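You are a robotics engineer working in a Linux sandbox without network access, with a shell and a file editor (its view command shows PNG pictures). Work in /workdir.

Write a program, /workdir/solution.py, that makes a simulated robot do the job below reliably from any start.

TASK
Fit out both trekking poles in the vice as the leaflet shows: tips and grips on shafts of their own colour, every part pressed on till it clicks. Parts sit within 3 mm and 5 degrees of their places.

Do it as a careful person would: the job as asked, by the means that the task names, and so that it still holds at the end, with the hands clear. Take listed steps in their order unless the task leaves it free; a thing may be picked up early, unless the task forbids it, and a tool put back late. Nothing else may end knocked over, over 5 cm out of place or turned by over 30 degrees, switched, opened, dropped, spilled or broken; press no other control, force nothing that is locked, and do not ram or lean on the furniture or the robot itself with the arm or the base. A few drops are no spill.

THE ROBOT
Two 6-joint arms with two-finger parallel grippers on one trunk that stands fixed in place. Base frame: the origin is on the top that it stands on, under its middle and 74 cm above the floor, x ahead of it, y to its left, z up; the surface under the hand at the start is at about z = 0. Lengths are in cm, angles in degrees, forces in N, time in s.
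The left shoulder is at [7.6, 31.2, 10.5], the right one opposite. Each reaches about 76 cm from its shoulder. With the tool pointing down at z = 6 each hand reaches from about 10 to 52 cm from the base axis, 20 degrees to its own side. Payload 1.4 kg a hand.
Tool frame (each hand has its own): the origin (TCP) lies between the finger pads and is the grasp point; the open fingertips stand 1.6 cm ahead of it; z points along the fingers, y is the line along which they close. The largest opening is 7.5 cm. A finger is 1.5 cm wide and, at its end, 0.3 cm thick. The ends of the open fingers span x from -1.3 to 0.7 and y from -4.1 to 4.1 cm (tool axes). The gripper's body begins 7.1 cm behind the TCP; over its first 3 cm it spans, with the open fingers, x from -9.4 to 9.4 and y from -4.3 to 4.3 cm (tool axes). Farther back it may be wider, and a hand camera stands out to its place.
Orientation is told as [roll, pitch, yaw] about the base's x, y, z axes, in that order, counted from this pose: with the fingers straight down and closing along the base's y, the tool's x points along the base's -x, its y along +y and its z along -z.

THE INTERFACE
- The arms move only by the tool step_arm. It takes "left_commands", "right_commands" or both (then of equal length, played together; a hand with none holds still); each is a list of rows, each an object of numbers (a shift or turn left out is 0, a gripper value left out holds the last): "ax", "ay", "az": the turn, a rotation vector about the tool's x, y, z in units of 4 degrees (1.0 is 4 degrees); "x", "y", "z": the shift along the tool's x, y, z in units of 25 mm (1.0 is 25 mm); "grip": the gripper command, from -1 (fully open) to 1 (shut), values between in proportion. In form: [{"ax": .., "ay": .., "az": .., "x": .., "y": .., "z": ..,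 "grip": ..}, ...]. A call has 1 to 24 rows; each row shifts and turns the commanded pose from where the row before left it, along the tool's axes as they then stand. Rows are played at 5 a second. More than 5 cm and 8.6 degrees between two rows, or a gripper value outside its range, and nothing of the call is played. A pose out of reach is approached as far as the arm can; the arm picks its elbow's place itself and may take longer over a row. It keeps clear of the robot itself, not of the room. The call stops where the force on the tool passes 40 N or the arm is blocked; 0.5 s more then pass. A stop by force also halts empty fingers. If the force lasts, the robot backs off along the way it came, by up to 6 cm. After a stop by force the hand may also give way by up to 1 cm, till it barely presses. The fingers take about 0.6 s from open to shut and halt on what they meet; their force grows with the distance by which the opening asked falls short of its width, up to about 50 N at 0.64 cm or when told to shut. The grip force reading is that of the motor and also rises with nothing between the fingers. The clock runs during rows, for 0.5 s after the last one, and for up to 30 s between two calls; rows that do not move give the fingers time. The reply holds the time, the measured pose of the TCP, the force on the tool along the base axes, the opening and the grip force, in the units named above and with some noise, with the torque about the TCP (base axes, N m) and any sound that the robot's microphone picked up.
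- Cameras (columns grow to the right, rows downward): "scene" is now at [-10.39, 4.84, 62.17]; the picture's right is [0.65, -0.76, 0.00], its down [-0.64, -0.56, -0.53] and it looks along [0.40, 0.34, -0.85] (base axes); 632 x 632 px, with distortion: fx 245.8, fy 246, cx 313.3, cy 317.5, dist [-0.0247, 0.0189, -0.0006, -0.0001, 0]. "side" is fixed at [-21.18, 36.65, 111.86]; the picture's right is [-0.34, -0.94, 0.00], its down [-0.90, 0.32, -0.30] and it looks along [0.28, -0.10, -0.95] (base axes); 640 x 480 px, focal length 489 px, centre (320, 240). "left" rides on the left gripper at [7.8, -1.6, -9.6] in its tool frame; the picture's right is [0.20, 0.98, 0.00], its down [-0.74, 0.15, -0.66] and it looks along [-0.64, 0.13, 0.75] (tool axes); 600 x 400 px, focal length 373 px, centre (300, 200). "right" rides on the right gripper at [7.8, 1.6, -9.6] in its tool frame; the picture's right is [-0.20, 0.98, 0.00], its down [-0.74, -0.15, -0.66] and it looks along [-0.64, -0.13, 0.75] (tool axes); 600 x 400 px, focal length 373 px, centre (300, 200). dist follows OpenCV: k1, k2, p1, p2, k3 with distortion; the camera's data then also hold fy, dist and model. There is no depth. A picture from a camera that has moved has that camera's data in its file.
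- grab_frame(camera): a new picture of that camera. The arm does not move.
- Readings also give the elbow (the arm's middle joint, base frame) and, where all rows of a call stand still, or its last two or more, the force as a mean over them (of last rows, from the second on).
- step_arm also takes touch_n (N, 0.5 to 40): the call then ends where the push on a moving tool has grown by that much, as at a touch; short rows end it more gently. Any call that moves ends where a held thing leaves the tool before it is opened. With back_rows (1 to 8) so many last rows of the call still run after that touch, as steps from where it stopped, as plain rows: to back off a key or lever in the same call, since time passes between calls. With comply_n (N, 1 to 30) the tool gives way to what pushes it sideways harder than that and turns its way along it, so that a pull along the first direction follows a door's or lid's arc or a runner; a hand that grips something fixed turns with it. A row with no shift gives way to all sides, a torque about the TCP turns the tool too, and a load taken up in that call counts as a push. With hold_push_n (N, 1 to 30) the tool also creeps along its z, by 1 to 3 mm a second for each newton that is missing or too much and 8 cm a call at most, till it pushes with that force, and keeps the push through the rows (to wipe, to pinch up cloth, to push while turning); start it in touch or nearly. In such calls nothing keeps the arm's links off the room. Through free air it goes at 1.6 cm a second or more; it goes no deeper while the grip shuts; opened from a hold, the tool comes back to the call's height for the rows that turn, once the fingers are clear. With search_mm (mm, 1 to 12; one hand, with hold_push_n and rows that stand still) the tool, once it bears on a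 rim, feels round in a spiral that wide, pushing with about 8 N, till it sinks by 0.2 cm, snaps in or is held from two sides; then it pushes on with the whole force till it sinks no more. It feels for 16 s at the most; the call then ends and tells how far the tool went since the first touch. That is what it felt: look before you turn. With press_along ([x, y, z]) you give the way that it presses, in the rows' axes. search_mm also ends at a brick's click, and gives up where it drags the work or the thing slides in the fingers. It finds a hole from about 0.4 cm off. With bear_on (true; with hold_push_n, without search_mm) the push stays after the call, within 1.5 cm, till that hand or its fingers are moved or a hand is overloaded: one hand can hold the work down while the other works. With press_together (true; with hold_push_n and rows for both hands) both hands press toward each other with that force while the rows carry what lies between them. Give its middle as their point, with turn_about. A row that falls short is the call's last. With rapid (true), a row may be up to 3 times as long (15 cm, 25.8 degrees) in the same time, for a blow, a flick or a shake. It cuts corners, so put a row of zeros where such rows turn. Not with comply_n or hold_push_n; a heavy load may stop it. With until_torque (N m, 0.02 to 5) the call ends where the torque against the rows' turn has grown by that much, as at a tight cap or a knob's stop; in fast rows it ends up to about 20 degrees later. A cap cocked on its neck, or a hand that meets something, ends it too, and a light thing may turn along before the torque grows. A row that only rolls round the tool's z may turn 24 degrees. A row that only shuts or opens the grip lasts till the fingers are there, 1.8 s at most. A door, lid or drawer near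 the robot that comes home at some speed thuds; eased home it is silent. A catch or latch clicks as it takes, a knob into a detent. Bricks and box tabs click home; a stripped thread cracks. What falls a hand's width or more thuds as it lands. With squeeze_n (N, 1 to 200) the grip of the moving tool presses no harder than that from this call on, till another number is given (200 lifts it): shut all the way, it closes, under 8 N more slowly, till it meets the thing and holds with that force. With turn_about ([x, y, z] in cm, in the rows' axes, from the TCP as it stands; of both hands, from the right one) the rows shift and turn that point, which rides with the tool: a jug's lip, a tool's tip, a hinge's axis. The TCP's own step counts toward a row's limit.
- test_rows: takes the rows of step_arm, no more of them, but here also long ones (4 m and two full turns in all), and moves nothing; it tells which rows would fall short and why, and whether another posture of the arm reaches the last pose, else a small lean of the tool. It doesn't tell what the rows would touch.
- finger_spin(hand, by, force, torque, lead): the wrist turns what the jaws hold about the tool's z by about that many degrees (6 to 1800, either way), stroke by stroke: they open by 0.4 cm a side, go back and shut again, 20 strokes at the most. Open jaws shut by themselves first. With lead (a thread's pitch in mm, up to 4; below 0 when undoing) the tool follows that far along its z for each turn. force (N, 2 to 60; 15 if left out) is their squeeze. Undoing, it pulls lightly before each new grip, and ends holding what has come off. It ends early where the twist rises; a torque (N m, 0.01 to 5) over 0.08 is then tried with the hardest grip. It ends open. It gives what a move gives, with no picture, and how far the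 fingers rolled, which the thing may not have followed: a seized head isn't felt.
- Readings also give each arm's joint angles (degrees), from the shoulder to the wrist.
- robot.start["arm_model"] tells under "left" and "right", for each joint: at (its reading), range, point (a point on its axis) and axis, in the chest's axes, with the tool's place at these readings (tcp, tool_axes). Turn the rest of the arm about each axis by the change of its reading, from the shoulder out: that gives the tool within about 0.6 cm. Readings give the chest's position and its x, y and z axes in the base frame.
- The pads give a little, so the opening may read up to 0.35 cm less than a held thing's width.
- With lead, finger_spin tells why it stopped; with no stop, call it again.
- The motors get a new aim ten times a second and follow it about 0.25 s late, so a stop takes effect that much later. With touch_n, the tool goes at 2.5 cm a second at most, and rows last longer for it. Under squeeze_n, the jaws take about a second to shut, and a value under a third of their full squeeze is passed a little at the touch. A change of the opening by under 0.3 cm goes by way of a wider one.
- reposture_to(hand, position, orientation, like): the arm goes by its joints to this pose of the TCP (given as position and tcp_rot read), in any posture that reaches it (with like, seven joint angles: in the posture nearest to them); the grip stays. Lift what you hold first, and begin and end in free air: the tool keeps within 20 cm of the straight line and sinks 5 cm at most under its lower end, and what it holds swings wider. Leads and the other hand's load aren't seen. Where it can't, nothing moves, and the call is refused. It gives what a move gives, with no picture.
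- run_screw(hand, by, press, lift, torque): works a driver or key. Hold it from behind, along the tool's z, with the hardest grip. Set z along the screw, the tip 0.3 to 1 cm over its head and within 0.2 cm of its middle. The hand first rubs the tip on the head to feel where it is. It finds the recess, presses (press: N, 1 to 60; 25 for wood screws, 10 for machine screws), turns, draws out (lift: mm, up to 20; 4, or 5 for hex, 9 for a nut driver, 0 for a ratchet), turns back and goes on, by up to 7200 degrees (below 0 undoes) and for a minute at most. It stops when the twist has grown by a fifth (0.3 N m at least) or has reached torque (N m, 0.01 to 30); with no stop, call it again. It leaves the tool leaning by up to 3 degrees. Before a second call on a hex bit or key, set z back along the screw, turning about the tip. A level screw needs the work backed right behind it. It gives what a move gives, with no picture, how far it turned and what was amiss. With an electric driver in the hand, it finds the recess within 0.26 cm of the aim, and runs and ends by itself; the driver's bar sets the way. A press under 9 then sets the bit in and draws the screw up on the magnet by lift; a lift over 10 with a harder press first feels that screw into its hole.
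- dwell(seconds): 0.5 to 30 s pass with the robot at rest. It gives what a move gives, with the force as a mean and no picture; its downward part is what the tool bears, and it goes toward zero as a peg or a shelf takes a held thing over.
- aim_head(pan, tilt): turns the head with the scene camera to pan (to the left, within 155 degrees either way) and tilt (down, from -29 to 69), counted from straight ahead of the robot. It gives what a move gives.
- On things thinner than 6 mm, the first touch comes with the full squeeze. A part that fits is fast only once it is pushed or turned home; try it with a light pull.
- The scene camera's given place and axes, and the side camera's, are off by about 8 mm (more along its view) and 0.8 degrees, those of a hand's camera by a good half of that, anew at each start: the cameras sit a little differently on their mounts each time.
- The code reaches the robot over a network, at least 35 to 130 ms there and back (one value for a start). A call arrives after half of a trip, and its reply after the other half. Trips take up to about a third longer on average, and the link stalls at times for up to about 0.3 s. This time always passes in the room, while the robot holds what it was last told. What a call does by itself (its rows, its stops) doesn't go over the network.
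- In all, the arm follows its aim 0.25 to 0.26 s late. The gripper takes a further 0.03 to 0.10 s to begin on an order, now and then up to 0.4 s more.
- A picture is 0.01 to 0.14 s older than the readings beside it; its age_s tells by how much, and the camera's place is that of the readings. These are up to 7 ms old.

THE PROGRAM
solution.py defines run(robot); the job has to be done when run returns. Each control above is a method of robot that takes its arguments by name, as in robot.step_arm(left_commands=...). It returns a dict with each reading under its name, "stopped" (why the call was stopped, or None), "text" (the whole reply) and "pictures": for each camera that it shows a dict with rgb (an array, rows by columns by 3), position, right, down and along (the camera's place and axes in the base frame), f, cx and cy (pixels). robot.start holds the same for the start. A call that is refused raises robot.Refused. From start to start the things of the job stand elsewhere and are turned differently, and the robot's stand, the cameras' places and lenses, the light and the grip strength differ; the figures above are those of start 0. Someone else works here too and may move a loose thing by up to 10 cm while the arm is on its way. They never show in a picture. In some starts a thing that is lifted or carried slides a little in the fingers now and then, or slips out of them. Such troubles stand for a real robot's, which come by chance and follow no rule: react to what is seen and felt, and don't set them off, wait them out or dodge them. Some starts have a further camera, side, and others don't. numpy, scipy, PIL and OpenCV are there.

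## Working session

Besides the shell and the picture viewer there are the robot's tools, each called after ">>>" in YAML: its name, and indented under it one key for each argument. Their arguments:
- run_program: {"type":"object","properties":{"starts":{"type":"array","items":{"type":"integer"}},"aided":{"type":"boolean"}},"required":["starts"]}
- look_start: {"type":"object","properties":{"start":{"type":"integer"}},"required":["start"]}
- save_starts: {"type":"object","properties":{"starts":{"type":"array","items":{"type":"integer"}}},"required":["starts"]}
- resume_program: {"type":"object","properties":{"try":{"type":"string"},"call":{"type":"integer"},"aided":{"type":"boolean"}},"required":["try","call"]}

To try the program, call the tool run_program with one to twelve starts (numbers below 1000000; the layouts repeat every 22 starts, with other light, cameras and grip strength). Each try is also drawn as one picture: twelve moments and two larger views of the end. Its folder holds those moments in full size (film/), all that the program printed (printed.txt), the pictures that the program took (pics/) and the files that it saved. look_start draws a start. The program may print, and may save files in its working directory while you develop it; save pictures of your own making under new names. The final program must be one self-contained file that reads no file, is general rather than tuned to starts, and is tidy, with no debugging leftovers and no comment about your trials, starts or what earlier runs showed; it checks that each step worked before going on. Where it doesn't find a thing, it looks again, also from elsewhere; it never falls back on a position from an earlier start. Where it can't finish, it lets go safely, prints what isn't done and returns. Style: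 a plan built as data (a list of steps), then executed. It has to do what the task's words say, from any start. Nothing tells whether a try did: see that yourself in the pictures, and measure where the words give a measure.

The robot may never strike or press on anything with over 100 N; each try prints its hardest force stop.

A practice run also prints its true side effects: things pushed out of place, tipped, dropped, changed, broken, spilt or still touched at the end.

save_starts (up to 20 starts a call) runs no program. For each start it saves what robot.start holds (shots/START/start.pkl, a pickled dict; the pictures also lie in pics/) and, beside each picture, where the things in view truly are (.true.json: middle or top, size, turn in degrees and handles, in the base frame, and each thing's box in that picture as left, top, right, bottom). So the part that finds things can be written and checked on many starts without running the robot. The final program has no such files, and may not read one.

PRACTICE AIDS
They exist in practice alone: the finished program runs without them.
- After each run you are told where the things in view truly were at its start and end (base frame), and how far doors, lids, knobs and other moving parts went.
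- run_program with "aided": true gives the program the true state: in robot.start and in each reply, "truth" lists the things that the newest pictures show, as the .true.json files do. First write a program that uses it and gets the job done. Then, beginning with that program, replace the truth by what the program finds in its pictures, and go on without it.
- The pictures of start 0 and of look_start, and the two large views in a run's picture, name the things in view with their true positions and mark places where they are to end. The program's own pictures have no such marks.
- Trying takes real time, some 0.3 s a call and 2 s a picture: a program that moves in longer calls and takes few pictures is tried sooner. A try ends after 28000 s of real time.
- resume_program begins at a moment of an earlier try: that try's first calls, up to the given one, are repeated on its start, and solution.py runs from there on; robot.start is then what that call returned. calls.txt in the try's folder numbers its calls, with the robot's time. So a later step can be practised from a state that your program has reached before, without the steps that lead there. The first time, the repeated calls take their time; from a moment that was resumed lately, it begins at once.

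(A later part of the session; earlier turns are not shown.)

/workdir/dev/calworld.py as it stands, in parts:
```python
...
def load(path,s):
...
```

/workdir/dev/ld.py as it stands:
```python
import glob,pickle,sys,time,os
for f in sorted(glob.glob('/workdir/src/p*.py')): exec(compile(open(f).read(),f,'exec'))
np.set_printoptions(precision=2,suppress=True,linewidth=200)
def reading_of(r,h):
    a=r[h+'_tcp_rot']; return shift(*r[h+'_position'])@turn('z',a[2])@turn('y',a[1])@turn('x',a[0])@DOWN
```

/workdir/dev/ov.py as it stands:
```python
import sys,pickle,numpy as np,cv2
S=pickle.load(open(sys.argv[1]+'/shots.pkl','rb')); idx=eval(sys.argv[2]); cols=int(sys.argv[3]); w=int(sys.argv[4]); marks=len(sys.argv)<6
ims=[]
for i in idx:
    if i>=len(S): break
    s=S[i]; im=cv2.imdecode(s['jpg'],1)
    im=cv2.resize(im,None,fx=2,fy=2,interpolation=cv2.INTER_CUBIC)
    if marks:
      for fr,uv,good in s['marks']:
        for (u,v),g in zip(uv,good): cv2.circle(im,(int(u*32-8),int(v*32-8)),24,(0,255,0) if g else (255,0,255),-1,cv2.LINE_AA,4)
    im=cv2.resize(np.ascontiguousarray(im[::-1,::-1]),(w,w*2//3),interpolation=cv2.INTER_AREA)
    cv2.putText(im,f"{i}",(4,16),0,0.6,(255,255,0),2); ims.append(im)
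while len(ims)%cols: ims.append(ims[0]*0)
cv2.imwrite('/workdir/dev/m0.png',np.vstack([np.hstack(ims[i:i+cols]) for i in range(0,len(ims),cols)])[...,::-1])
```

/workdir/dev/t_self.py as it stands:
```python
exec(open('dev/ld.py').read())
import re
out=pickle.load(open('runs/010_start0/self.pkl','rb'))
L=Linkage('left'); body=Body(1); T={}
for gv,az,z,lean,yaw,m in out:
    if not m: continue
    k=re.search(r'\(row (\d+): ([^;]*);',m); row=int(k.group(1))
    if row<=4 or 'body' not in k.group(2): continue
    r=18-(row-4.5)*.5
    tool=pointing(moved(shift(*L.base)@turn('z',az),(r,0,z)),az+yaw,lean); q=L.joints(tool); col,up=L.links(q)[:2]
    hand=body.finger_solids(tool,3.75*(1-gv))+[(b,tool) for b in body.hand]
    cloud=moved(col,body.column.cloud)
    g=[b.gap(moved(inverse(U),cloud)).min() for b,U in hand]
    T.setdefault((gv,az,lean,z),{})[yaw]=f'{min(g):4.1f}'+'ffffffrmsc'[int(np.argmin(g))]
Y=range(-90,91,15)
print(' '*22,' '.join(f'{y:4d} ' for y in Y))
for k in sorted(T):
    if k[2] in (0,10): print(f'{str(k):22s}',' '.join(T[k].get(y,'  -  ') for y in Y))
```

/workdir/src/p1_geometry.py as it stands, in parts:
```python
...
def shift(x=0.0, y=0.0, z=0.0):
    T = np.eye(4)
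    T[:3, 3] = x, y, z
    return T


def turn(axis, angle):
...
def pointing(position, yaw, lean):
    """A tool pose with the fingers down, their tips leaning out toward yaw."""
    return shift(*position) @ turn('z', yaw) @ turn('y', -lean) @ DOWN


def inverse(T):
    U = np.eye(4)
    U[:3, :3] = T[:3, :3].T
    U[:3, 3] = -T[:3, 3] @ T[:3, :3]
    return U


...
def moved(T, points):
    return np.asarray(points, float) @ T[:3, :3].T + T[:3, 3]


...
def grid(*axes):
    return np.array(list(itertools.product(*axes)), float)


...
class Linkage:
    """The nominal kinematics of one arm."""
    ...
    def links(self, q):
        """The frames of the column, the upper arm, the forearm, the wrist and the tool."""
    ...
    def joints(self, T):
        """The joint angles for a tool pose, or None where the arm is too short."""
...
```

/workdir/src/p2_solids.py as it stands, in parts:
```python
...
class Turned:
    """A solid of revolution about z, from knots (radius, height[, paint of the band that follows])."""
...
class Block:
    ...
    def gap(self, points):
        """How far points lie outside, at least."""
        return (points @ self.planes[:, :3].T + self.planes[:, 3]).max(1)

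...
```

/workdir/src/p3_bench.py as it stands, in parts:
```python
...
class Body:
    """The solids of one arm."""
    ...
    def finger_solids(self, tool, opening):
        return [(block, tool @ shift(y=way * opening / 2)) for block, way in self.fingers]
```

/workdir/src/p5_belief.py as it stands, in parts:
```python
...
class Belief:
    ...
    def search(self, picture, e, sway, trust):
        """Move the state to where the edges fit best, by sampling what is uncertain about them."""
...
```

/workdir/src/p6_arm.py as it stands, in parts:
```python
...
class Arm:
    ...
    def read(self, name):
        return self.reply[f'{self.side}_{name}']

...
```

View /workdir/dev/m0.png

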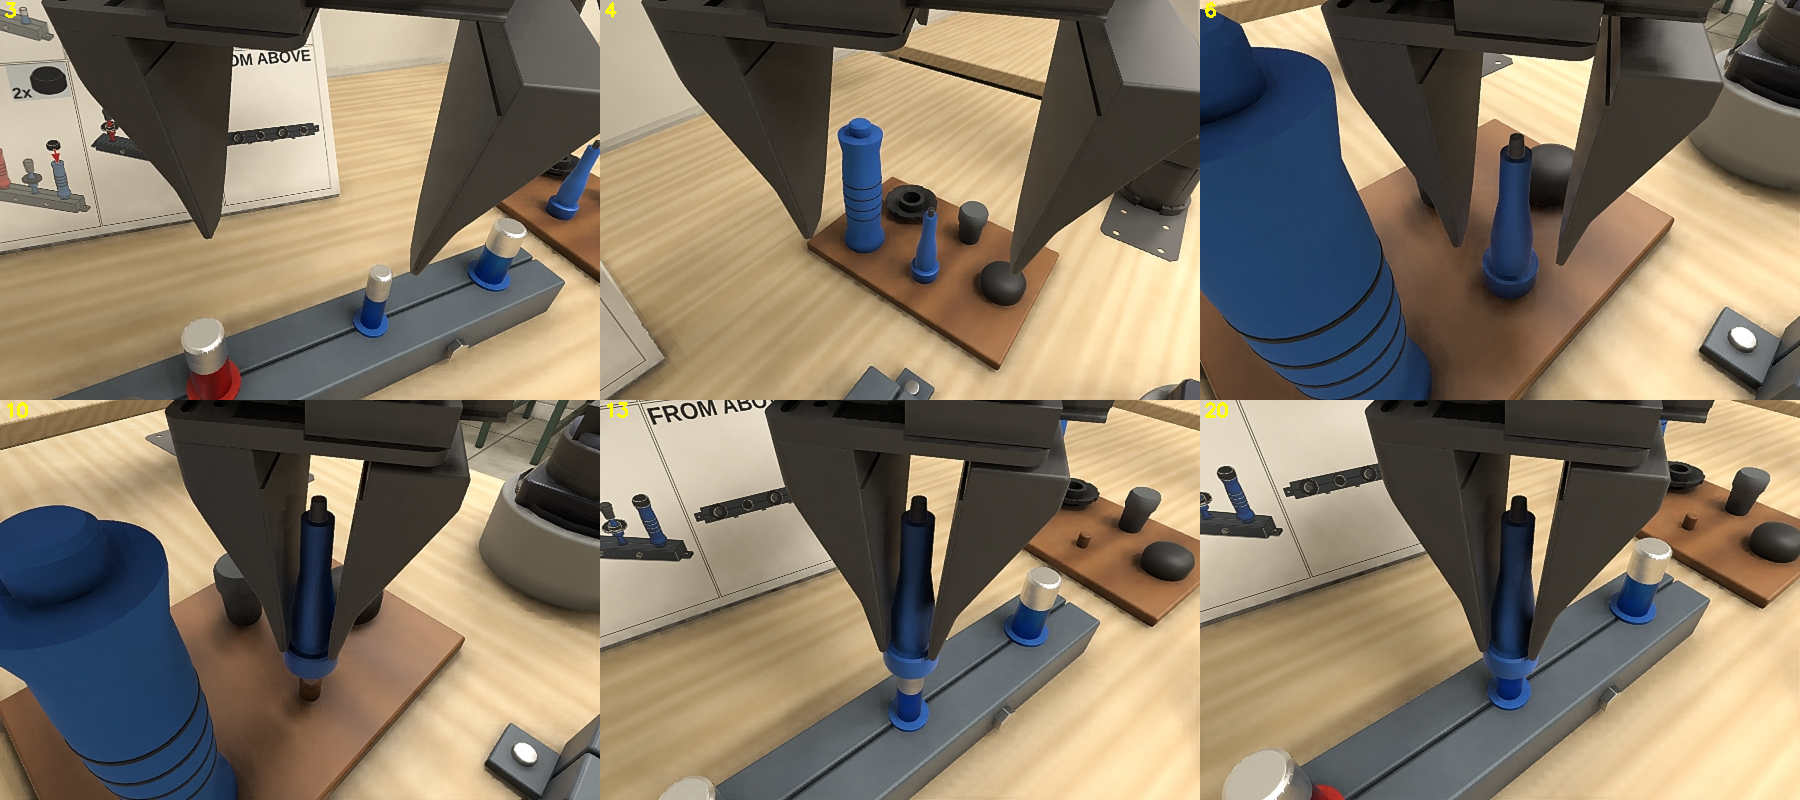

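```bash
cd /workdir && export OMP_NUM_THREADS=1 && python3 dev/t_self.py; python3 - <<'E'
import pickle
out=pickle.load(open('runs/010_start0/self.pkl','rb'))
s=set()
import re
for o in out:
    if o[-1]:
        k=re.sub(r'[\d.]+','N',o[-1]); 
        if k not in s: s.add(k); print(o)
E
grep -h "vice " runs/012_start*/log.txt | head -5; cat runs/012_start1/printed.txt | head; python3 -c "
import json;print(json.dumps(json.load(open('/workdir/shots/0/pics/'+sorted(__import__('os').listdir('/workdir/shots/0/pics'))[-1])))[:1500])"
```

```text
                        -90   -75   -60   -45   -30   -15     0    15    30    45    60    75    90 
(-1, 0, 0, 2.5)         2.2f  1.9f  1.7f  1.2c  1.3c  1.6c  2.2c  0.3c  0.7c  1.9f  1.7f  1.9f  2.1f
(-1, 0, 0, 4)           2.3f  2.0f  1.8f  0.8c  1.1c  1.2c  1.7c  0.2c  0.5c  1.8f  1.7f  2.0f  2.3f
(-1, 0, 0, 7)           1.7f  1.7f  1.7f  2.0f  2.2c  2.2c  2.2c  2.2c  2.2r  2.0f  1.6f  1.7f  1.7f
(-1, 0, 0, 8.5)         1.7f  1.5f  1.8f  2.1r  3.7c  3.6s  3.6s   -    2.2r  2.1r  1.3f  1.5f  1.7f
(-1, 0, 0, 10)          1.3f  1.2f  1.7f  2.2f  2.9f  5.0s  4.9s   -    2.5f  2.2f  1.6f  1.3f  1.5f
(-1, 0, 0, 12)          2.1f  1.8f  1.5f  2.2f  2.9f  3.3f  3.5f   -    2.5f  1.9f  1.5f  1.8f  2.1f
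(-1, 0, 10, 2.5)        2.2f  1.8f  1.7f  1.9c  1.5c   -     -    0.9c  2.0c  1.7f  1.7f  2.0f  2.4f
(-1, 0, 10, 4)          2.1f  2.2f  1.7f  1.2c  1.2c  1.4c  1.9c  0.8c  1.2c  1.8f  1.8f  2.1f  2.3f
(-1, 0, 10, 7)          1.7f  1.9f  1.6f  1.3c  1.0c  0.9c  0.9c  0.7c  1.3c  1.6f  1.7f  1.9f  1.7f
(-1, 0, 10, 8.5)        1.7f  1.2f  1.5f  1.7f  1.9c  1.8c  1.7c   -    1.8r  1.6f  1.0f  1.2f  1.7f
(-1, 0, 10, 10)         1.5f  1.2f  1.1f  1.7f  2.3f  2.9c  2.9c   -    1.9f  1.6f  1.1f  1.3f  1.5f
(-1, 0, 10, 12)         2.1f  1.6f  1.7f  1.7f  2.3f  4.3r  4.3r   -     -    1.7f  1.6f  1.6f  2.1f
(-1, 90, 0, 2.5)        4.5f  4.0f  3.8f  2.6c  1.3c  1.2c  1.7c  0.3c  2.5c  4.4f  3.8f  3.8f  4.5f
(-1, 90, 0, 4)          4.1f  3.6f  3.5f  2.2c  1.1c  1.2c  1.2c  0.2c  2.5c  4.5f  3.5f  3.5f  4.1f
(-1, 90, 0, 7)          3.9f  3.4f  3.8f  2.9c  2.2c  2.2c  2.2c  2.2c  2.9c  4.5f  3.4f  3.4f  3.9f
(-1, 90, 0, 8.5)        1.7f  1.1f  1.4f  2.1r  3.7c  3.6s  3.6s   -    2.2r  1.8r  1.3f  1.5f  1.7f
(-1, 90, 0, 10)         1.3f  1.2f  1.3f  2.2f  2.9f  5.0s  4.9s   -    2.5f  1.9f  1.3f  1.2f  1.3f
(-1, 90, 0, 12)         1.6f  1.5f  1.5f  1.9f  2.4f  3.3f  3.5f   -    2.5f  1.9f  1.5f  1.5f  1.7f
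(0.4, 0, 0, 2.5)        2.0r  1.6r  1.4c  1.2c  1.3c  1.6c  2.2c  0.3c  0.7c  1.8r  1.8r  2.1r  2.5r
(0.4, 0, 0, 4)          2.0r  1.6r  1.8c  0.8c  1.1c  1.2c  1.7c  0.2c  0.5c  1.8r  1.4r  2.1r  2.4f
(0.4, 0, 0, 7)          1.0r  0.8r  1.1r  2.1r  2.2c  2.2c  2.2c  2.2c  2.2r  1.4r  1.0r  1.2r  1.5r
(0.4, 0, 0, 8.5)        1.3f  1.1f  1.4f  1.7r  3.7c  3.6s  3.6s   -    2.2r  1.7f  1.5r  1.5f  1.7r
(0.4, 0, 0, 10)         1.3f  1.3f  1.1f  1.6f  2.9f  5.0s  4.9s   -     -    1.7f  1.2f  1.2f  1.3f
(0.4, 0, 0, 12)          -     -     -     -     -    3.3f  3.5f   -     -    1.8f  1.8f  2.0f   -  
(0.4, 90, 0, 2.5)       4.1f  3.8f  3.7r  1.9c  1.3c  1.2c  1.7c  0.3c  2.5c  4.0f  3.8f  4.2f  4.1f
(0.4, 90, 0, 4)         3.8f  3.5f  3.4r  1.9c  1.1c  1.2c  1.2c  0.2c  2.5c  4.0f  3.5f  3.5f  3.8f
(0.4, 90, 0, 7)         4.0r  3.5r  3.1r  2.7c  2.2c  2.2c  2.2c  2.4c  2.9c  3.9r  3.3r  3.5r  4.0r
(0.4, 90, 0, 8.5)       1.3f  1.1f  1.4f  1.5f  3.7c  3.6s  3.6s   -     -    1.4f  1.5r  1.1f  1.4f
(0.4, 90, 0, 10)        1.3f  1.3f  1.1f  1.6f  2.9f  5.0s  4.9s   -     -    1.7f  1.2f  1.2f  1.3f
(0.4, 90, 0, 12)         -     -     -     -     -    3.3f  3.5f   -     -     -    1.8f   -     -  
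(-1, 0, 2.5, -20, -90, "row 16, 17, 18, 19, 20, 21, 22, 23, 24 (row 16: the arm would meet the robot's body; short by 0.4 cm and 0.0 degrees; no clear posture reaches the last pose from here)")
(-1, 0, 2.5, -20, -75, "row 18, 19, 20, 21, 22, 23, 24 (row 18: the arm would meet the robot's body; short by 0.4 cm and 0.0 degrees; no clear posture reaches the last pose from here)")
(-1, 0, 2.5, -20, -60, "row 21, 22, 23, 24 (row 21: the arm would meet the robot's body; short by 0.6 cm and 0.0 degrees; no clear posture reaches the last pose from here; it does with the tool turned by [-14.0, 24.0, 10.0] degrees about the base axes)")
(-1, 0, 2.5, -20, -45, "row 17, 18, 19, 20, 21, 22, 23, 24 (row 17: the arm would meet the robot's body; short by 0.5 cm and 0.0 degrees; no clear posture reaches the last pose from here; it does with the tool turned by [-20.0, 20.0, 10.0] degrees about the base axes)")
(-1, 0, 2.5, -20, -30, "row 16, 17, 18, 19, 20, 21, 22, 23, 24 (row 16: the arm would meet the robot's body; short by 0.7 cm and 0.0 degrees; no clear posture reaches the last pose from here; it does with the tool turned by [-7.0, 28.0, 7.0] degrees about the base axes)")
(-1, 0, 2.5, -20, 0, "row 17, 18, 19, 20, 21, 22, 23, 24 (row 17: the arm would meet the robot's body; short by 0.7 cm and 0.0 degrees; no clear posture reaches the last pose from here; it does with the tool turned by [0.0, 30.0, 0.0] degrees about the base axes)")
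(-1, 0, 2.5, -20, 15, "row 21, 22, 23, 24 (row 21: the arm would meet the robot's body; short by 0.7 cm and 0.0 degrees; no clear posture reaches the last pose from here; it does with the tool turned by [7.0, 13.0, -4.0] degrees about the base axes)")
(-1, 0, 2.5, -20, 60, "row 23, 24 (row 23: the arm would meet the robot's body; short by 0.6 cm and 0.0 degrees; no clear posture reaches the last pose from here; it does with the tool turned by [-13.0, 7.0, 0.0] degrees about the base axes)")
(-1, 0, 2.5, -20, 75, "row 19, 20, 21, 22, 23, 24 (row 19: the arm would meet the robot's body; short by 0.8 cm and 0.0 degrees; no clear posture reaches the last pose from here)")
(-1, 0, 2.5, -10, -30, "row 12, 13, 14, 15, 16, 17, 18, 19, 20, 21, 22, 23, 24 (row 12: the arm would meet the robot's body; short by 0.4 cm and 0.0 degrees; no clear posture reaches the last pose from here; it does with the tool turned by [-26.0, 15.0, 5.0] degrees about the base axes)")
(-1, 0, 2.5, -10, -15, "row 12, 13, 14, 15, 16, 17, 18, 19, 20, 21, 22, 23, 24 (row 12: the arm would meet the robot's body; short by 0.7 cm and 0.0 degrees; no clear posture reaches the last pose from here)")
(-1, 0, 2.5, -10, 0, "row 13, 14, 15, 16, 17, 18, 19, 20, 21, 22, 23, 24 (row 13: the arm would meet the robot's body; short by 0.7 cm and 0.0 degrees; no clear posture reaches the last pose from here; it does with the tool turned by [21.0, 21.0, -4.0] degrees about the base axes)")
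(-1, 0, 2.5, -10, 15, "row 18, 19, 20, 21, 22, 23, 24 (row 18: the arm would meet the robot's body; short by 0.7 cm and 0.0 degrees; no clear posture reaches the last pose from here; it does with the tool turned by [7.0, 13.0, -2.0] degrees about the base axes)")
(-1, 0, 2.5, -10, 30, "row 24 (row 24: the arm would meet the robot's body; short by 0.5 cm and 0.0 degrees; no clear posture reaches the last pose from here; it does with the tool turned by [-8.0, 13.0, 0.0] degrees about the base axes)")
(-1, 0, 2.5, -10, 90, "row 15, 16, 17, 18, 19, 20, 21, 22, 23, 24 (row 15: the arm would meet the robot's body; short by 0.6 cm and 0.0 degrees; no clear posture reaches the last pose from here)")
(-1, 0, 2.5, 0, -60, "row 17, 18, 19, 20, 21, 22, 23, 24 (row 17: the arm would meet the robot's body; short by 0.5 cm and 0.0 degrees; no clear posture reaches the last pose from here)")
(-1, 0, 2.5, 0, -30, "row 10, 11, 12, 13, 14, 15, 16, 17, 18, 19, 20, 21, 22, 23, 24 (row 10: the arm would meet the robot's body; short by 0.6 cm and 0.0 degrees; no clear posture reaches the last pose from here; it does with the tool turned by [-26.0, 15.0, 0.0] degrees about the base axes)")
(-1, 0, 2.5, 0, -15, "row 8, 9, 10, 11, 12, 13, 14, 15, 16, 17, 18, 19, 20, 21, 22, 23, 24 (row 8: the arm would meet the robot's body; short by 0.4 cm and 0.0 degrees; no clear posture reaches the last pose from here)")
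(-1, 0, 2.5, 0, 15, "row 15, 16, 17, 18, 19, 20, 21, 22, 23, 24 (row 15: the arm would meet the robot's body; short by 0.8 cm and 0.0 degrees; no clear posture reaches the last pose from here; it does with the tool turned by [15.0, 26.0, 0.0] degrees about the base axes)")
(-1, 0, 2.5, 0, 30, "row 23, 24 (row 23: the arm would meet the robot's body; short by 0.4 cm and 0.0 degrees; no clear posture reaches the last pose from here; it does with the tool turned by [4.0, 14.0, 0.0] degrees about the base axes)")
(-1, 0, 2.5, 10, -30, "row 7, 8, 9, 10, 11, 12, 13, 14, 15, 16, 17, 18, 19, 20, 21, 22, 23, 24 (row 7: the arm would meet the robot's body; short by 0.3 cm and 0.0 degrees; no clear posture reaches the last pose from here)")
(-1, 0, 2.5, 10, -15, "row 4, 5, 6, 7, 8, 9, 10, 11, 12, 13, 14, 15, 16, 17, 18, 19, 20, 21, 22, 23, 24 (row 4: the arm would meet the robot's body; short by 0.4 cm and 0.0 degrees; no clear posture reaches the last pose from here)")
(-1, 0, 2.5, 10, 15, "row 10, 11, 12, 13, 14, 15, 16, 17, 18, 19, 20, 21, 22, 23, 24 (row 10: the arm would meet the robot's body; short by 0.4 cm and 0.0 degrees; no clear posture reaches the last pose from here; it does with the tool turned by [15.0, 26.0, 4.0] degrees about the base axes)")
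(-1, 0, 2.5, 10, 30, "row 18, 19, 20, 21, 22, 23, 24 (row 18: the arm would meet the robot's body; short by 0.7 cm and 0.0 degrees; no clear posture reaches the last pose from here; it does with the tool turned by [-15.0, 26.0, 0.0] degrees about the base axes)")
(-1, 0, 2.5, 10, 75, "row 14, 15, 16, 17, 18, 19, 20, 21, 22, 23, 24 (row 14: the arm would meet the robot's body; short by 0.5 cm and 0.0 degrees; no clear posture reaches the last pose from here)")
(-1, 0, 4, -20, -60, "row 21, 22, 23, 24 (row 21: the arm would meet the robot's body; short by 0.6 cm and 0.0 degrees; no clear posture reaches the last pose from here)")
(-1, 0, 4, -20, -45, "row 19, 20, 21, 22, 23, 24 (row 19: the arm would meet the robot's body; short by 0.8 cm and 0.0 degrees; no clear posture reaches the last pose from here; it does with the tool turned by [-20.0, 20.0, 10.0] degrees about the base axes)")
(-1, 0, 4, -20, 0, "row 18, 19, 20, 21, 22, 23, 24 (row 18: the arm would meet the robot's body; short by 0.5 cm and 0.0 degrees; no clear posture reaches the last pose from here; it does with the tool turned by [0.0, 30.0, 0.0] degrees about the base axes)")
(-1, 0, 4, -20, 15, "row 22, 23, 24 (row 22: the arm would meet the robot's body; short by 0.8 cm and 0.0 degrees; no clear posture reaches the last pose from here; it does with the tool turned by [-4.0, 14.0, 0.0] degrees about the base axes)")
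(-1, 0, 4, -10, -30, "row 14, 15, 16, 17, 18, 19, 20, 21, 22, 23, 24 (row 14: the arm would meet the robot's body; short by 0.7 cm and 0.0 degrees; no clear posture reaches the last pose from here; it does with the tool turned by [-26.0, 15.0, 5.0] degrees about the base axes)")
(-1, 0, 4, -10, -15, "row 13, 14, 15, 16, 17, 18, 19, 20, 21, 22, 23, 24 (row 13: the arm would meet the robot's body; short by 0.6 cm and 0.0 degrees; no clear posture reaches the last pose from here)")
(-1, 0, 4, -10, 0, "row 14, 15, 16, 17, 18, 19, 20, 21, 22, 23, 24 (row 14: the arm would meet the robot's body; short by 0.6 cm and 0.0 degrees; no clear posture reaches the last pose from here; it does with the tool turned by [21.0, 21.0, -4.0] degrees about the base axes)")
(-1, 0, 4, -10, 15, "row 19, 20, 21, 22, 23, 24 (row 19: the arm would meet the robot's body; short by 0.6 cm and 0.0 degrees; no clear posture reaches the last pose from here; it does with the tool turned by [7.0, 13.0, -2.0] degrees about the base axes)")
(-1, 0, 4, 0, -30, "row 11, 12, 13, 14, 15, 16, 17, 18, 19, 20, 21, 22, 23, 24 (row 11: the arm would meet the robot's body; short by 0.7 cm and 0.0 degrees; no clear posture reaches the last pose from here; it does with the tool turned by [-26.0, 15.0, 0.0] degrees about the base axes)")
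(-1, 0, 4, 0, -15, "row 9, 10, 11, 12, 13, 14, 15, 16, 17, 18, 19, 20, 21, 22, 23, 24 (row 9: the arm would meet the robot's body; short by 0.5 cm and 0.0 degrees; no clear posture reaches the last pose from here)")
(-1, 0, 4, 0, 0, "row 9, 10, 11, 12, 13, 14, 15, 16, 17, 18, 19, 20, 21, 22, 23, 24 (row 9: the arm would meet the robot's body; short by 0.3 cm and 0.0 degrees; no clear posture reaches the last pose from here; it does with the tool turned by [21.0, 21.0, 0.0] degrees about the base axes)")
(-1, 0, 4, 0, 15, "row 16, 17, 18, 19, 20, 21, 22, 23, 24 (row 16: the arm would meet the robot's body; short by 0.5 cm and 0.0 degrees; no clear posture reaches the last pose from here; it does with the tool turned by [7.0, 13.0, 0.0] degrees about the base axes)")
(-1, 0, 4, 10, -15, "row 5, 6, 7, 8, 9, 10, 11, 12, 13, 14, 15, 16, 17, 18, 19, 20, 21, 22, 23, 24 (row 5: the arm would meet the robot's body; short by 0.4 cm and 0.0 degrees; no clear posture reaches the last pose from here)")
(-1, 0, 4, 10, 0, "row 5, 6, 7, 8, 9, 10, 11, 12, 13, 14, 15, 16, 17, 18, 19, 20, 21, 22, 23, 24 (row 5: the arm would meet the robot's body; short by 0.6 cm and 0.0 degrees; no clear posture reaches the last pose from here; it does with the tool turned by [21.0, 21.0, 4.0] degrees about the base axes)")
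(-1, 0, 4, 10, 15, "row 11, 12, 13, 14, 15, 16, 17, 18, 19, 20, 21, 22, 23, 24 (row 11: the arm would meet the robot's body; short by 0.3 cm and 0.0 degrees; no clear posture reaches the last pose from here; it does with the tool turned by [7.0, 13.0, 2.0] degrees about the base axes)")
(-1, 0, 7, -20, -60, "row 20, 21, 22, 23, 24 (row 20: the arm would meet the robot's body; short by 0.4 cm and 0.0 degrees; no clear posture reaches the last pose from here)")
(-1, 0, 7, -20, -45, "row 23, 24 (row 23: the arm would meet the robot's body; short by 0.7 cm and 0.0 degrees; no clear posture reaches the last pose from here)")
(-1, 0, 7, -20, -15, "row 20, 21, 22, 23, 24 (row 20: the arm would meet the robot's body; short by 0.4 cm and 0.0 degrees; no clear posture reaches the last pose from here; it does with the tool turned by [-27.0, 7.0, 10.0] degrees about the base axes)")
(-1, 0, 7, -10, 45, "row 22, 23, 24 (row 22: the arm would meet the robot's body; short by 0.6 cm and 0.0 degrees; no clear posture reaches the last pose from here)")
(-1, 0, 7, 0, -30, "row 15, 16, 17, 18, 19, 20, 21, 22, 23, 24 (row 15: the arm would meet the robot's body; short by 0.5 cm and 0.0 degrees; no clear posture reaches the last pose from here; it does with the tool turned by [-8.0, 29.0, 0.0] degrees about the base axes)")
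(-1, 0, 7, 0, -15, "row 13, 14, 15, 16, 17, 18, 19, 20, 21, 22, 23, 24 (row 13: the arm would meet the robot's body; short by 0.5 cm and 0.0 degrees; no clear posture reaches the last pose from here; it does with the tool turned by [-15.0, 26.0, 0.0] degrees about the base axes)")
(-1, 0, 7, 0, 0, "row 14, 15, 16, 17, 18, 19, 20, 21, 22, 23, 24 (row 14: the arm would meet the robot's body; short by 0.5 cm and 0.0 degrees; no clear posture reaches the last pose from here; it does with the tool turned by [21.0, 21.0, 0.0] degrees about the base axes)")
(-1, 0, 7, 10, -30, "row 11, 12, 13, 14, 15, 16, 17, 18, 19, 20, 21, 22, 23, 24 (row 11: the arm would meet the robot's body; short by 0.4 cm and 0.0 degrees; no clear posture reaches the last pose from here)")
(-1, 0, 7, 10, 0, "row 8, 9, 10, 11, 12, 13, 14, 15, 16, 17, 18, 19, 20, 21, 22, 23, 24 (row 8: the arm would meet the robot's body; short by 0.4 cm and 0.0 degrees; no clear posture reaches the last pose from here; it does with the tool turned by [21.0, 21.0, 4.0] degrees about the base axes)")
(-1, 0, 8.5, -20, 30, "row 24 (row 24: the arm would meet the robot's body; short by 0.4 cm and 0.0 degrees; no clear posture reaches the last pose from here; it does with the tool turned by [12.0, 7.0, -5.0] degrees about the base axes)")
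(-1, 0, 8.5, -10, 0, "row 20, 21, 22, 23, 24 (row 20: the arm would meet the robot's body; short by 0.4 cm and 0.0 degrees; no clear posture reaches the last pose from here; it does with the tool turned by [10.0, 11.0, -2.0] degrees about the base axes)")
(-1, 0, 8.5, 0, 30, "row 24 (row 24: the arm would meet the robot's body; short by 0.5 cm and 0.0 degrees; no clear posture reaches the last pose from here; it does with the tool turned by [13.0, 8.0, 0.0] degrees about the base axes)")
(-1, 0, 8.5, 10, -15, "row 10, 11, 12, 13, 14, 15, 16, 17, 18, 19, 20, 21, 22, 23, 24 (row 10: the arm would meet the robot's body; short by 0.4 cm and 0.0 degrees; no clear posture reaches the last pose from here; it does with the tool turned by [-29.0, 8.0, -5.0] degrees about the base axes)")
(-1, 0, 10, -20, -30, "row 23, 24 (row 23: the arm would meet the robot's body; short by 0.7 cm and 0.0 degrees; no clear posture reaches the last pose from here; it does with the tool turned by [-28.0, -8.0, 7.0] degrees about the base axes)")
(-1, 0, 10, -20, 30, "row 23, 24 (row 23: the arm would meet the robot's body; short by 0.6 cm and 0.0 degrees; no clear posture reaches the last pose from here; it does with the tool turned by [28.0, -8.0, -7.0] degrees about the base axes)")
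(-1, 0, 10, -10, 0, "row 22, 23, 24 (row 22: the arm would meet the robot's body; short by 0.4 cm and 0.0 degrees; no clear posture reaches the last pose from here; it does with the tool turned by [0.0, 15.0, 0.0] degrees about the base axes)")
(-1, 0, 10, 0, 0, "row 20, 21, 22, 23, 24 (row 20: the arm would meet the robot's body; short by 0.5 cm and 0.0 degrees; no clear posture reaches the last pose from here; it does with the tool turned by [11.0, 11.0, 0.0] degrees about the base axes)")
(-1, 0, 10, 10, -15, "row 15, 16, 17, 18, 19, 20, 21, 22, 23, 24 (row 15: the arm would meet the robot's body; short by 0.4 cm and 0.0 degrees; no clear posture reaches the last pose from here; it does with the tool turned by [-14.0, 4.0, -3.0] degrees about the base axes)")
(-1, 0, 12, -20, -90, 'row 20, 21, 22, 23, 24 (row 20: joint 4 at its end (1 is at the shoulder); short by 0.5 cm and 0.0 degrees; no clear posture reaches the last pose from here)')
(-1, 0, 12, -20, -75, 'row 21, 22, 23, 24 (row 21: joint 4 at its end (1 is at the shoulder); short by 0.8 cm and 0.0 degrees; no clear posture reaches the last pose from here)')
(-1, 0, 12, 0, 30, "row 24 (row 24: the arm would meet the robot's body; short by 0.5 cm and 0.0 degrees; no clear posture reaches the last pose from here; it does with the tool turned by [14.0, -4.0, 0.0] degrees about the base axes)")
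(-1, 0, 12, 10, -30, "row 24 (row 24: the arm would meet the robot's body; short by 0.6 cm and 0.0 degrees; no clear posture reaches the last pose from here; it does with the tool turned by [-7.0, -13.0, 0.0] degrees about the base axes)")
(-1, 0, 12, 10, -15, "row 21, 22, 23, 24 (row 21: the arm would meet the robot's body; short by 0.3 cm and 0.0 degrees; no clear posture reaches the last pose from here; it does with the tool turned by [-14.0, 4.0, -3.0] degrees about the base axes)")
(-1, 90, 2.5, 0, -60, "row 10, 11, 12, 13, 14, 15, 16, 17, 18, 19, 20, 21, 22, 23, 24 (row 10: the arm would meet the robot's body; short by 0.5 cm and 0.0 degrees; no clear posture reaches the last pose from here)")
(-1, 90, 10, 0, -15, "row 20, 21, 22, 23, 24 (row 20: the arm would meet the robot's body; short by 0.4 cm and 0.0 degrees; no clear posture reaches the last pose from here; it does with the tool turned by [-4.0, -14.0, 0.0] degrees about the base axes)")
(0.4, 0, 10, 0, -90, "row 24 (row 24: the arm would meet the robot's body; short by 0.6 cm and 0.0 degrees; no clear posture reaches the last pose from here)")
(0.4, 0, 12, 0, -90, 'row 23, 24 (row 23: joint 4 at its end (1 is at the shoulder); short by 0.6 cm and 0.0 degrees; no clear posture reaches the last pose from here; it does with the tool turned by [0.0, -15.0, 0.0] degrees about the base axes)')
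(0.4, 90, 8.5, 0, -30, "row 19, 20, 21, 22, 23, 24 (row 19: the arm would meet the robot's body; short by 0.5 cm and 0.0 degrees; no clear posture reaches the last pose from here; it does with the tool turned by [-14.0, -4.0, 0.0] degrees about the base axes)")
(0.4, 90, 8.5, 0, -15, "row 17, 18, 19, 20, 21, 22, 23, 24 (row 17: the arm would meet the robot's body; short by 0.6 cm and 0.0 degrees; no clear posture reaches the last pose from here; it does with the tool turned by [-8.0, -29.0, 0.0] degrees about the base axes)")
(0.4, 90, 10, 0, -30, "row 23, 24 (row 23: the arm would meet the robot's body; short by 0.4 cm and 0.0 degrees; no clear posture reaches the last pose from here; it does with the tool turned by [8.0, -29.0, 0.0] degrees about the base axes)")
(0.4, 90, 12, 0, -90, 'row 23, 24 (row 23: joint 4 at its end (1 is at the shoulder); short by 0.4 cm and 0.0 degrees; no clear posture reaches the last pose from here; it does with the tool turned by [15.0, 0.0, 0.0] degrees about the base axes)')
    pic3 vice  [-0.27 -0.45  0.35 -1.6  -1.51 -3.44] ok 0.78 n=365 
    pic9 vice  [ 0.1  -0.    0.03 -0.01  0.03  0.18] ok 0.79 n=159 
    pic10 vice  [-0.01 -0.02  0.01 -0.04  0.02  0.11] ok 0.74 n=156 
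    pic11 vice  [-0.01  0.01  0.01  0.01 -0.01  0.04] ok 0.77 n=155 
    pic12 vice  [-0.   -0.03  0.02 -0.06  0.    0.05] ok 0.71 n=129 
Traceback (most recent call last):
  File "solution.py", line 1083, in run
    f.begin()
    ~~~~~~~^^
  File "solution.py", line 1040, in new
    try: out = old(self, *a, **k)
               ~~~^^^^^^^^^^^^^^^
  File "solution.py", line 890, in begin
    arm.travel(self.viewpoint(moved(vice, (0, along, 4)), 13))
               ~~~~~~~~~~~~~~^^^^^^^^^^^^^^^^^^^^^^^^^^^^^^^^
{"time_s": 0.0, "things": [{"name": "red pole tip", "centre": [8.2, 52.4, 4.6], "size": [2.3, 2.2, 7.2], "yaw": -105.0, "tilt": 0, "foot_top_z": [1.0, 8.2], "box": [204, 283, 217, 296]}, {"name": "mud basket", "centre": [15.0, 56.8, 1.8], "size": [5.1, 4.8, 1.6], "yaw": -105.0, "tilt": 0, "foot_top_z": [1.0, 2.6], "box": [174, 259, 196, 280]}, {"name": "rubber foot", "centre": [8.8, 58.4, 2.8], "size": [2.6, 2.6, 3.6], "yaw": -105.0, "tilt": 0, "foot_top_z": [1.0, 4.6], "box": [177, 290, 190, 302]}, {"name": "red pole grip", "centre": [14.4, 50.7, 7.0], "size": [3.7, 3.5, 11.9], "yaw": -105.0, "tilt": 0, "foot_top_z": [1.0, 12.9], "box": [193, 244, 220, 272]}, {"name": "grip cap", "centre": [3.2, 56.3, 2.0], "size": [3.6, 3.6, 2.0], "yaw": -105.0, "tilt": 0, "foot_top_z": [1.0, 3.0], "box": [193, 309, 210, 325]}, {"name": "blue pole tip", "centre": [17.2, -1.8, 4.6], "size": [2.3, 2.2, 7.2], "yaw": -70.0, "tilt": 0, "foot_top_z": [1.0, 8.2], "box": [409, 170, 421, 188]}, {"name": "mud basket", "centre": [24.4, -5.6, 1.8], "size": [5.1, 4.8, 1.6], "yaw": -70.0, "tilt": 0, "foot_top_z": [1.0, 2.6], "box": [407, 143, 428, 162]}, {"name": "rubber foot", "centre": [18.3, -7.8, 2.8], "size": [2.6, 2.6, 3.6], "yaw": -70.0, "tilt": 0, "foot_top_z": [1.0, 4.6], "box": [431,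 162, 443, 176]}, {"name": "blue pole grip", "centre": [23.3, 0.4, 7.0], "size": [3.7, 3.5, 11.9], "yaw": -70.0, "tilt": 0, "foot_top_z": [1.0, 12.9], "box": [389, 138, 410, 172]}, {"name": "grip cap", "centre": [12
```

```bash
cd /workdir && export OMP_NUM_THREADS=1 && cat > dev/t_self2.py <<'E'
exec(open('dev/ld.py').read())
import re
from scipy.optimize import least_squares, differential_evolution
out=pickle.load(open('runs/010_start0/self.pkl','rb'))
L=Linkage('left'); body=Body(1); D=[]
def surf(b,step=0.6):
    pts=[]
    for a,c,f,g in b.ridges: pts+=list(np.linspace(a,c,int(np.linalg.norm(a-c)/step)+2))
    return np.array(pts)
for gv,az,z,lean,yaw,m in out:
    kind=0; r=8
    if m:
        k=re.search(r'\(row (\d+): ([^;]*);',m); row=int(k.group(1))
        if row<=4 or 'body' not in k.group(2): continue
        short=float(re.search(r'short by ([\d.]+)',m).group(1))
        r=18-(row-4)*.5+short; kind=1
    tool=pointing(moved(shift(*L.base)@turn('z',az),(r,0,z)),az+yaw,lean); q=L.joints(tool); col,up=L.links(q)[:2]
    hand=body.finger_solids(tool,3.75*(1-gv))+[(b,tool) for b in body.hand]
    D.append((kind,(gv,az,lean,z),yaw,hand,col,up))
def model(p):
    rc,hc,by,bh,bx,ux,uy,ul=p
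    return dict(col=Turned('robot',(0,0),(rc,0),(rc,hc),(0,hc)).cloud, base=grid(np.linspace(-bx,bx,5),np.linspace(-by,by,9),np.linspace(0,bh,5)),
       up=grid((ux,),np.linspace(-uy,uy,5),np.linspace(ul,25,18)))
def gaps(p):
    M=model(p); G=[]
    for kind,key,yaw,hand,col,up in D:
        cloud=np.r_[moved(col,M['col']),M['base']+L.base,moved(up,M['up'])]
        G.append(min(b.gap(moved(inverse(U),cloud)).min() for b,U in hand))
    return np.array(G)
K=np.array([d[0] for d in D])
def res(p):
    g=gaps(p)-1.5
    return np.where(K==1,g,np.minimum(g,0))
p=least_squares(res,[4,13,6,6,2.5,3.3,3.6,0],diff_step=.02,loss='soft_l1',f_scale=.4,max_nfev=12).x
print(p); r=res(p); print('rms',r.std(),np.percentile(r,[1,5,25,75,95,99]))
T={}
for d,g in zip(D,gaps(p)): T.setdefault(d[1],{})[d[2]]=f'{g:4.1f}'+('' if d[0] else '+')
for k in sorted(T):
    if k[0]==-1 and k[2] in(-10,0): print(f'{str(k):18s}',' '.join(T[k].get(y,'  - ') for y in range(-60,61,15)))
E
time python3 dev/t_self2.py
```

```text
[ 4.08 14.19 13.38  3.81 22.33  0.24  4.1  -0.1 ]
rms 0.5156968104296631 [-1.59 -1.23 -0.48  0.16  0.47  0.66]
(-1, 0, -10, 2.5)   1.1  0.5  0.3  1.4  1.5  0.4 -0.4 -0.1  1.2
(-1, 0, -10, 4)     1.9  0.9 -0.1  0.9  1.0  0.3  0.2+ -0.1  2.0
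(-1, 0, -10, 7)     2.0  0.7  1.6  1.5  1.5  0.5+  0.6+  1.8  2.0
(-1, 0, -10, 8.5)   1.8  1.3  1.6  1.7  1.8  0.8+  1.3  2.1  1.9
(-1, 0, -10, 10)    1.7  1.9  1.6  1.8  2.0  1.4+  2.1  2.1  1.9
(-1, 0, -10, 12)    1.8  2.1  2.1  1.5+  1.9+  1.9+  2.5  2.3  1.9
(-1, 0, 0, 2.5)     1.4  0.7  1.4  1.4  2.1  0.5 -0.2  0.9  1.4
(-1, 0, 0, 4)       1.1  1.0  1.1  1.3  1.6  0.1 -0.1  0.9  1.3
(-1, 0, 0, 7)       1.6  1.0  1.4  1.6  1.6  0.9  1.1  1.6  1.7
(-1, 0, 0, 8.5)     1.4  1.3  1.3  1.7  1.7  0.8+  1.4  2.1  1.4
(-1, 0, 0, 10)      1.4  1.7  0.9  1.9  1.8  1.0+  1.7  2.2  1.5
(-1, 0, 0, 12)      1.7  2.0  1.6  1.6  1.7  1.8+  1.9  2.2  1.7
(-1, 90, 0, 2.5)    1.9  1.9  1.4  1.6  1.9  0.7  1.9  2.0  1.9
(-1, 90, 0, 4)      1.9  2.0  1.2  1.2  1.4  0.1  2.2  2.0  1.8
(-1, 90, 0, 7)      1.7  1.9  1.3  1.7  1.7  1.3  2.5  1.9  1.6
(-1, 90, 0, 8.5)    1.4  1.3  1.3  1.7  1.9  0.8+  1.3  1.9  1.3
(-1, 90, 0, 10)     1.3  1.6  0.9  1.9  1.8  1.0+  1.6  2.0  1.4
(-1, 90, 0, 12)     1.6  1.9  1.7  1.7  1.7  1.8+  1.9  2.0  1.6
real	1m42.853s
user	1m39.723s
sys	0m0.155s
```

```bash
cd /workdir && python3 dev/ov.py runs/011_start2 "[29,34,49,54,58,75,80,84,99,106,111,127]" 4 480 nomarks; grep -c pic runs/012_start0/log.txt;  grep "^pick\|^place\|TROUBLE" runs/012_start0/log.txt runs/012_start14/log.txt | cut -d: -f2 | tr '\n' ';'
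```

```text
82
pick red tip;place red tip 34.235249766980616;pick blue tip;place blue tip -79.0341413595606;pick red basket;place red basket 43.88849964365558;pick blue basket;place blue basket -58.87591412055226;pick red foot;TROUBLE in pick there is no place to look from;pick red tip;place red tip 57.05132876699466;pick blue tip;place blue tip -28.08063616985292;pick red basket;place red basket 57.7232913991155;pick blue basket;TROUBLE in choose the hand cannot get at it;TROUBLE in pick the hand cannot get at it;
```

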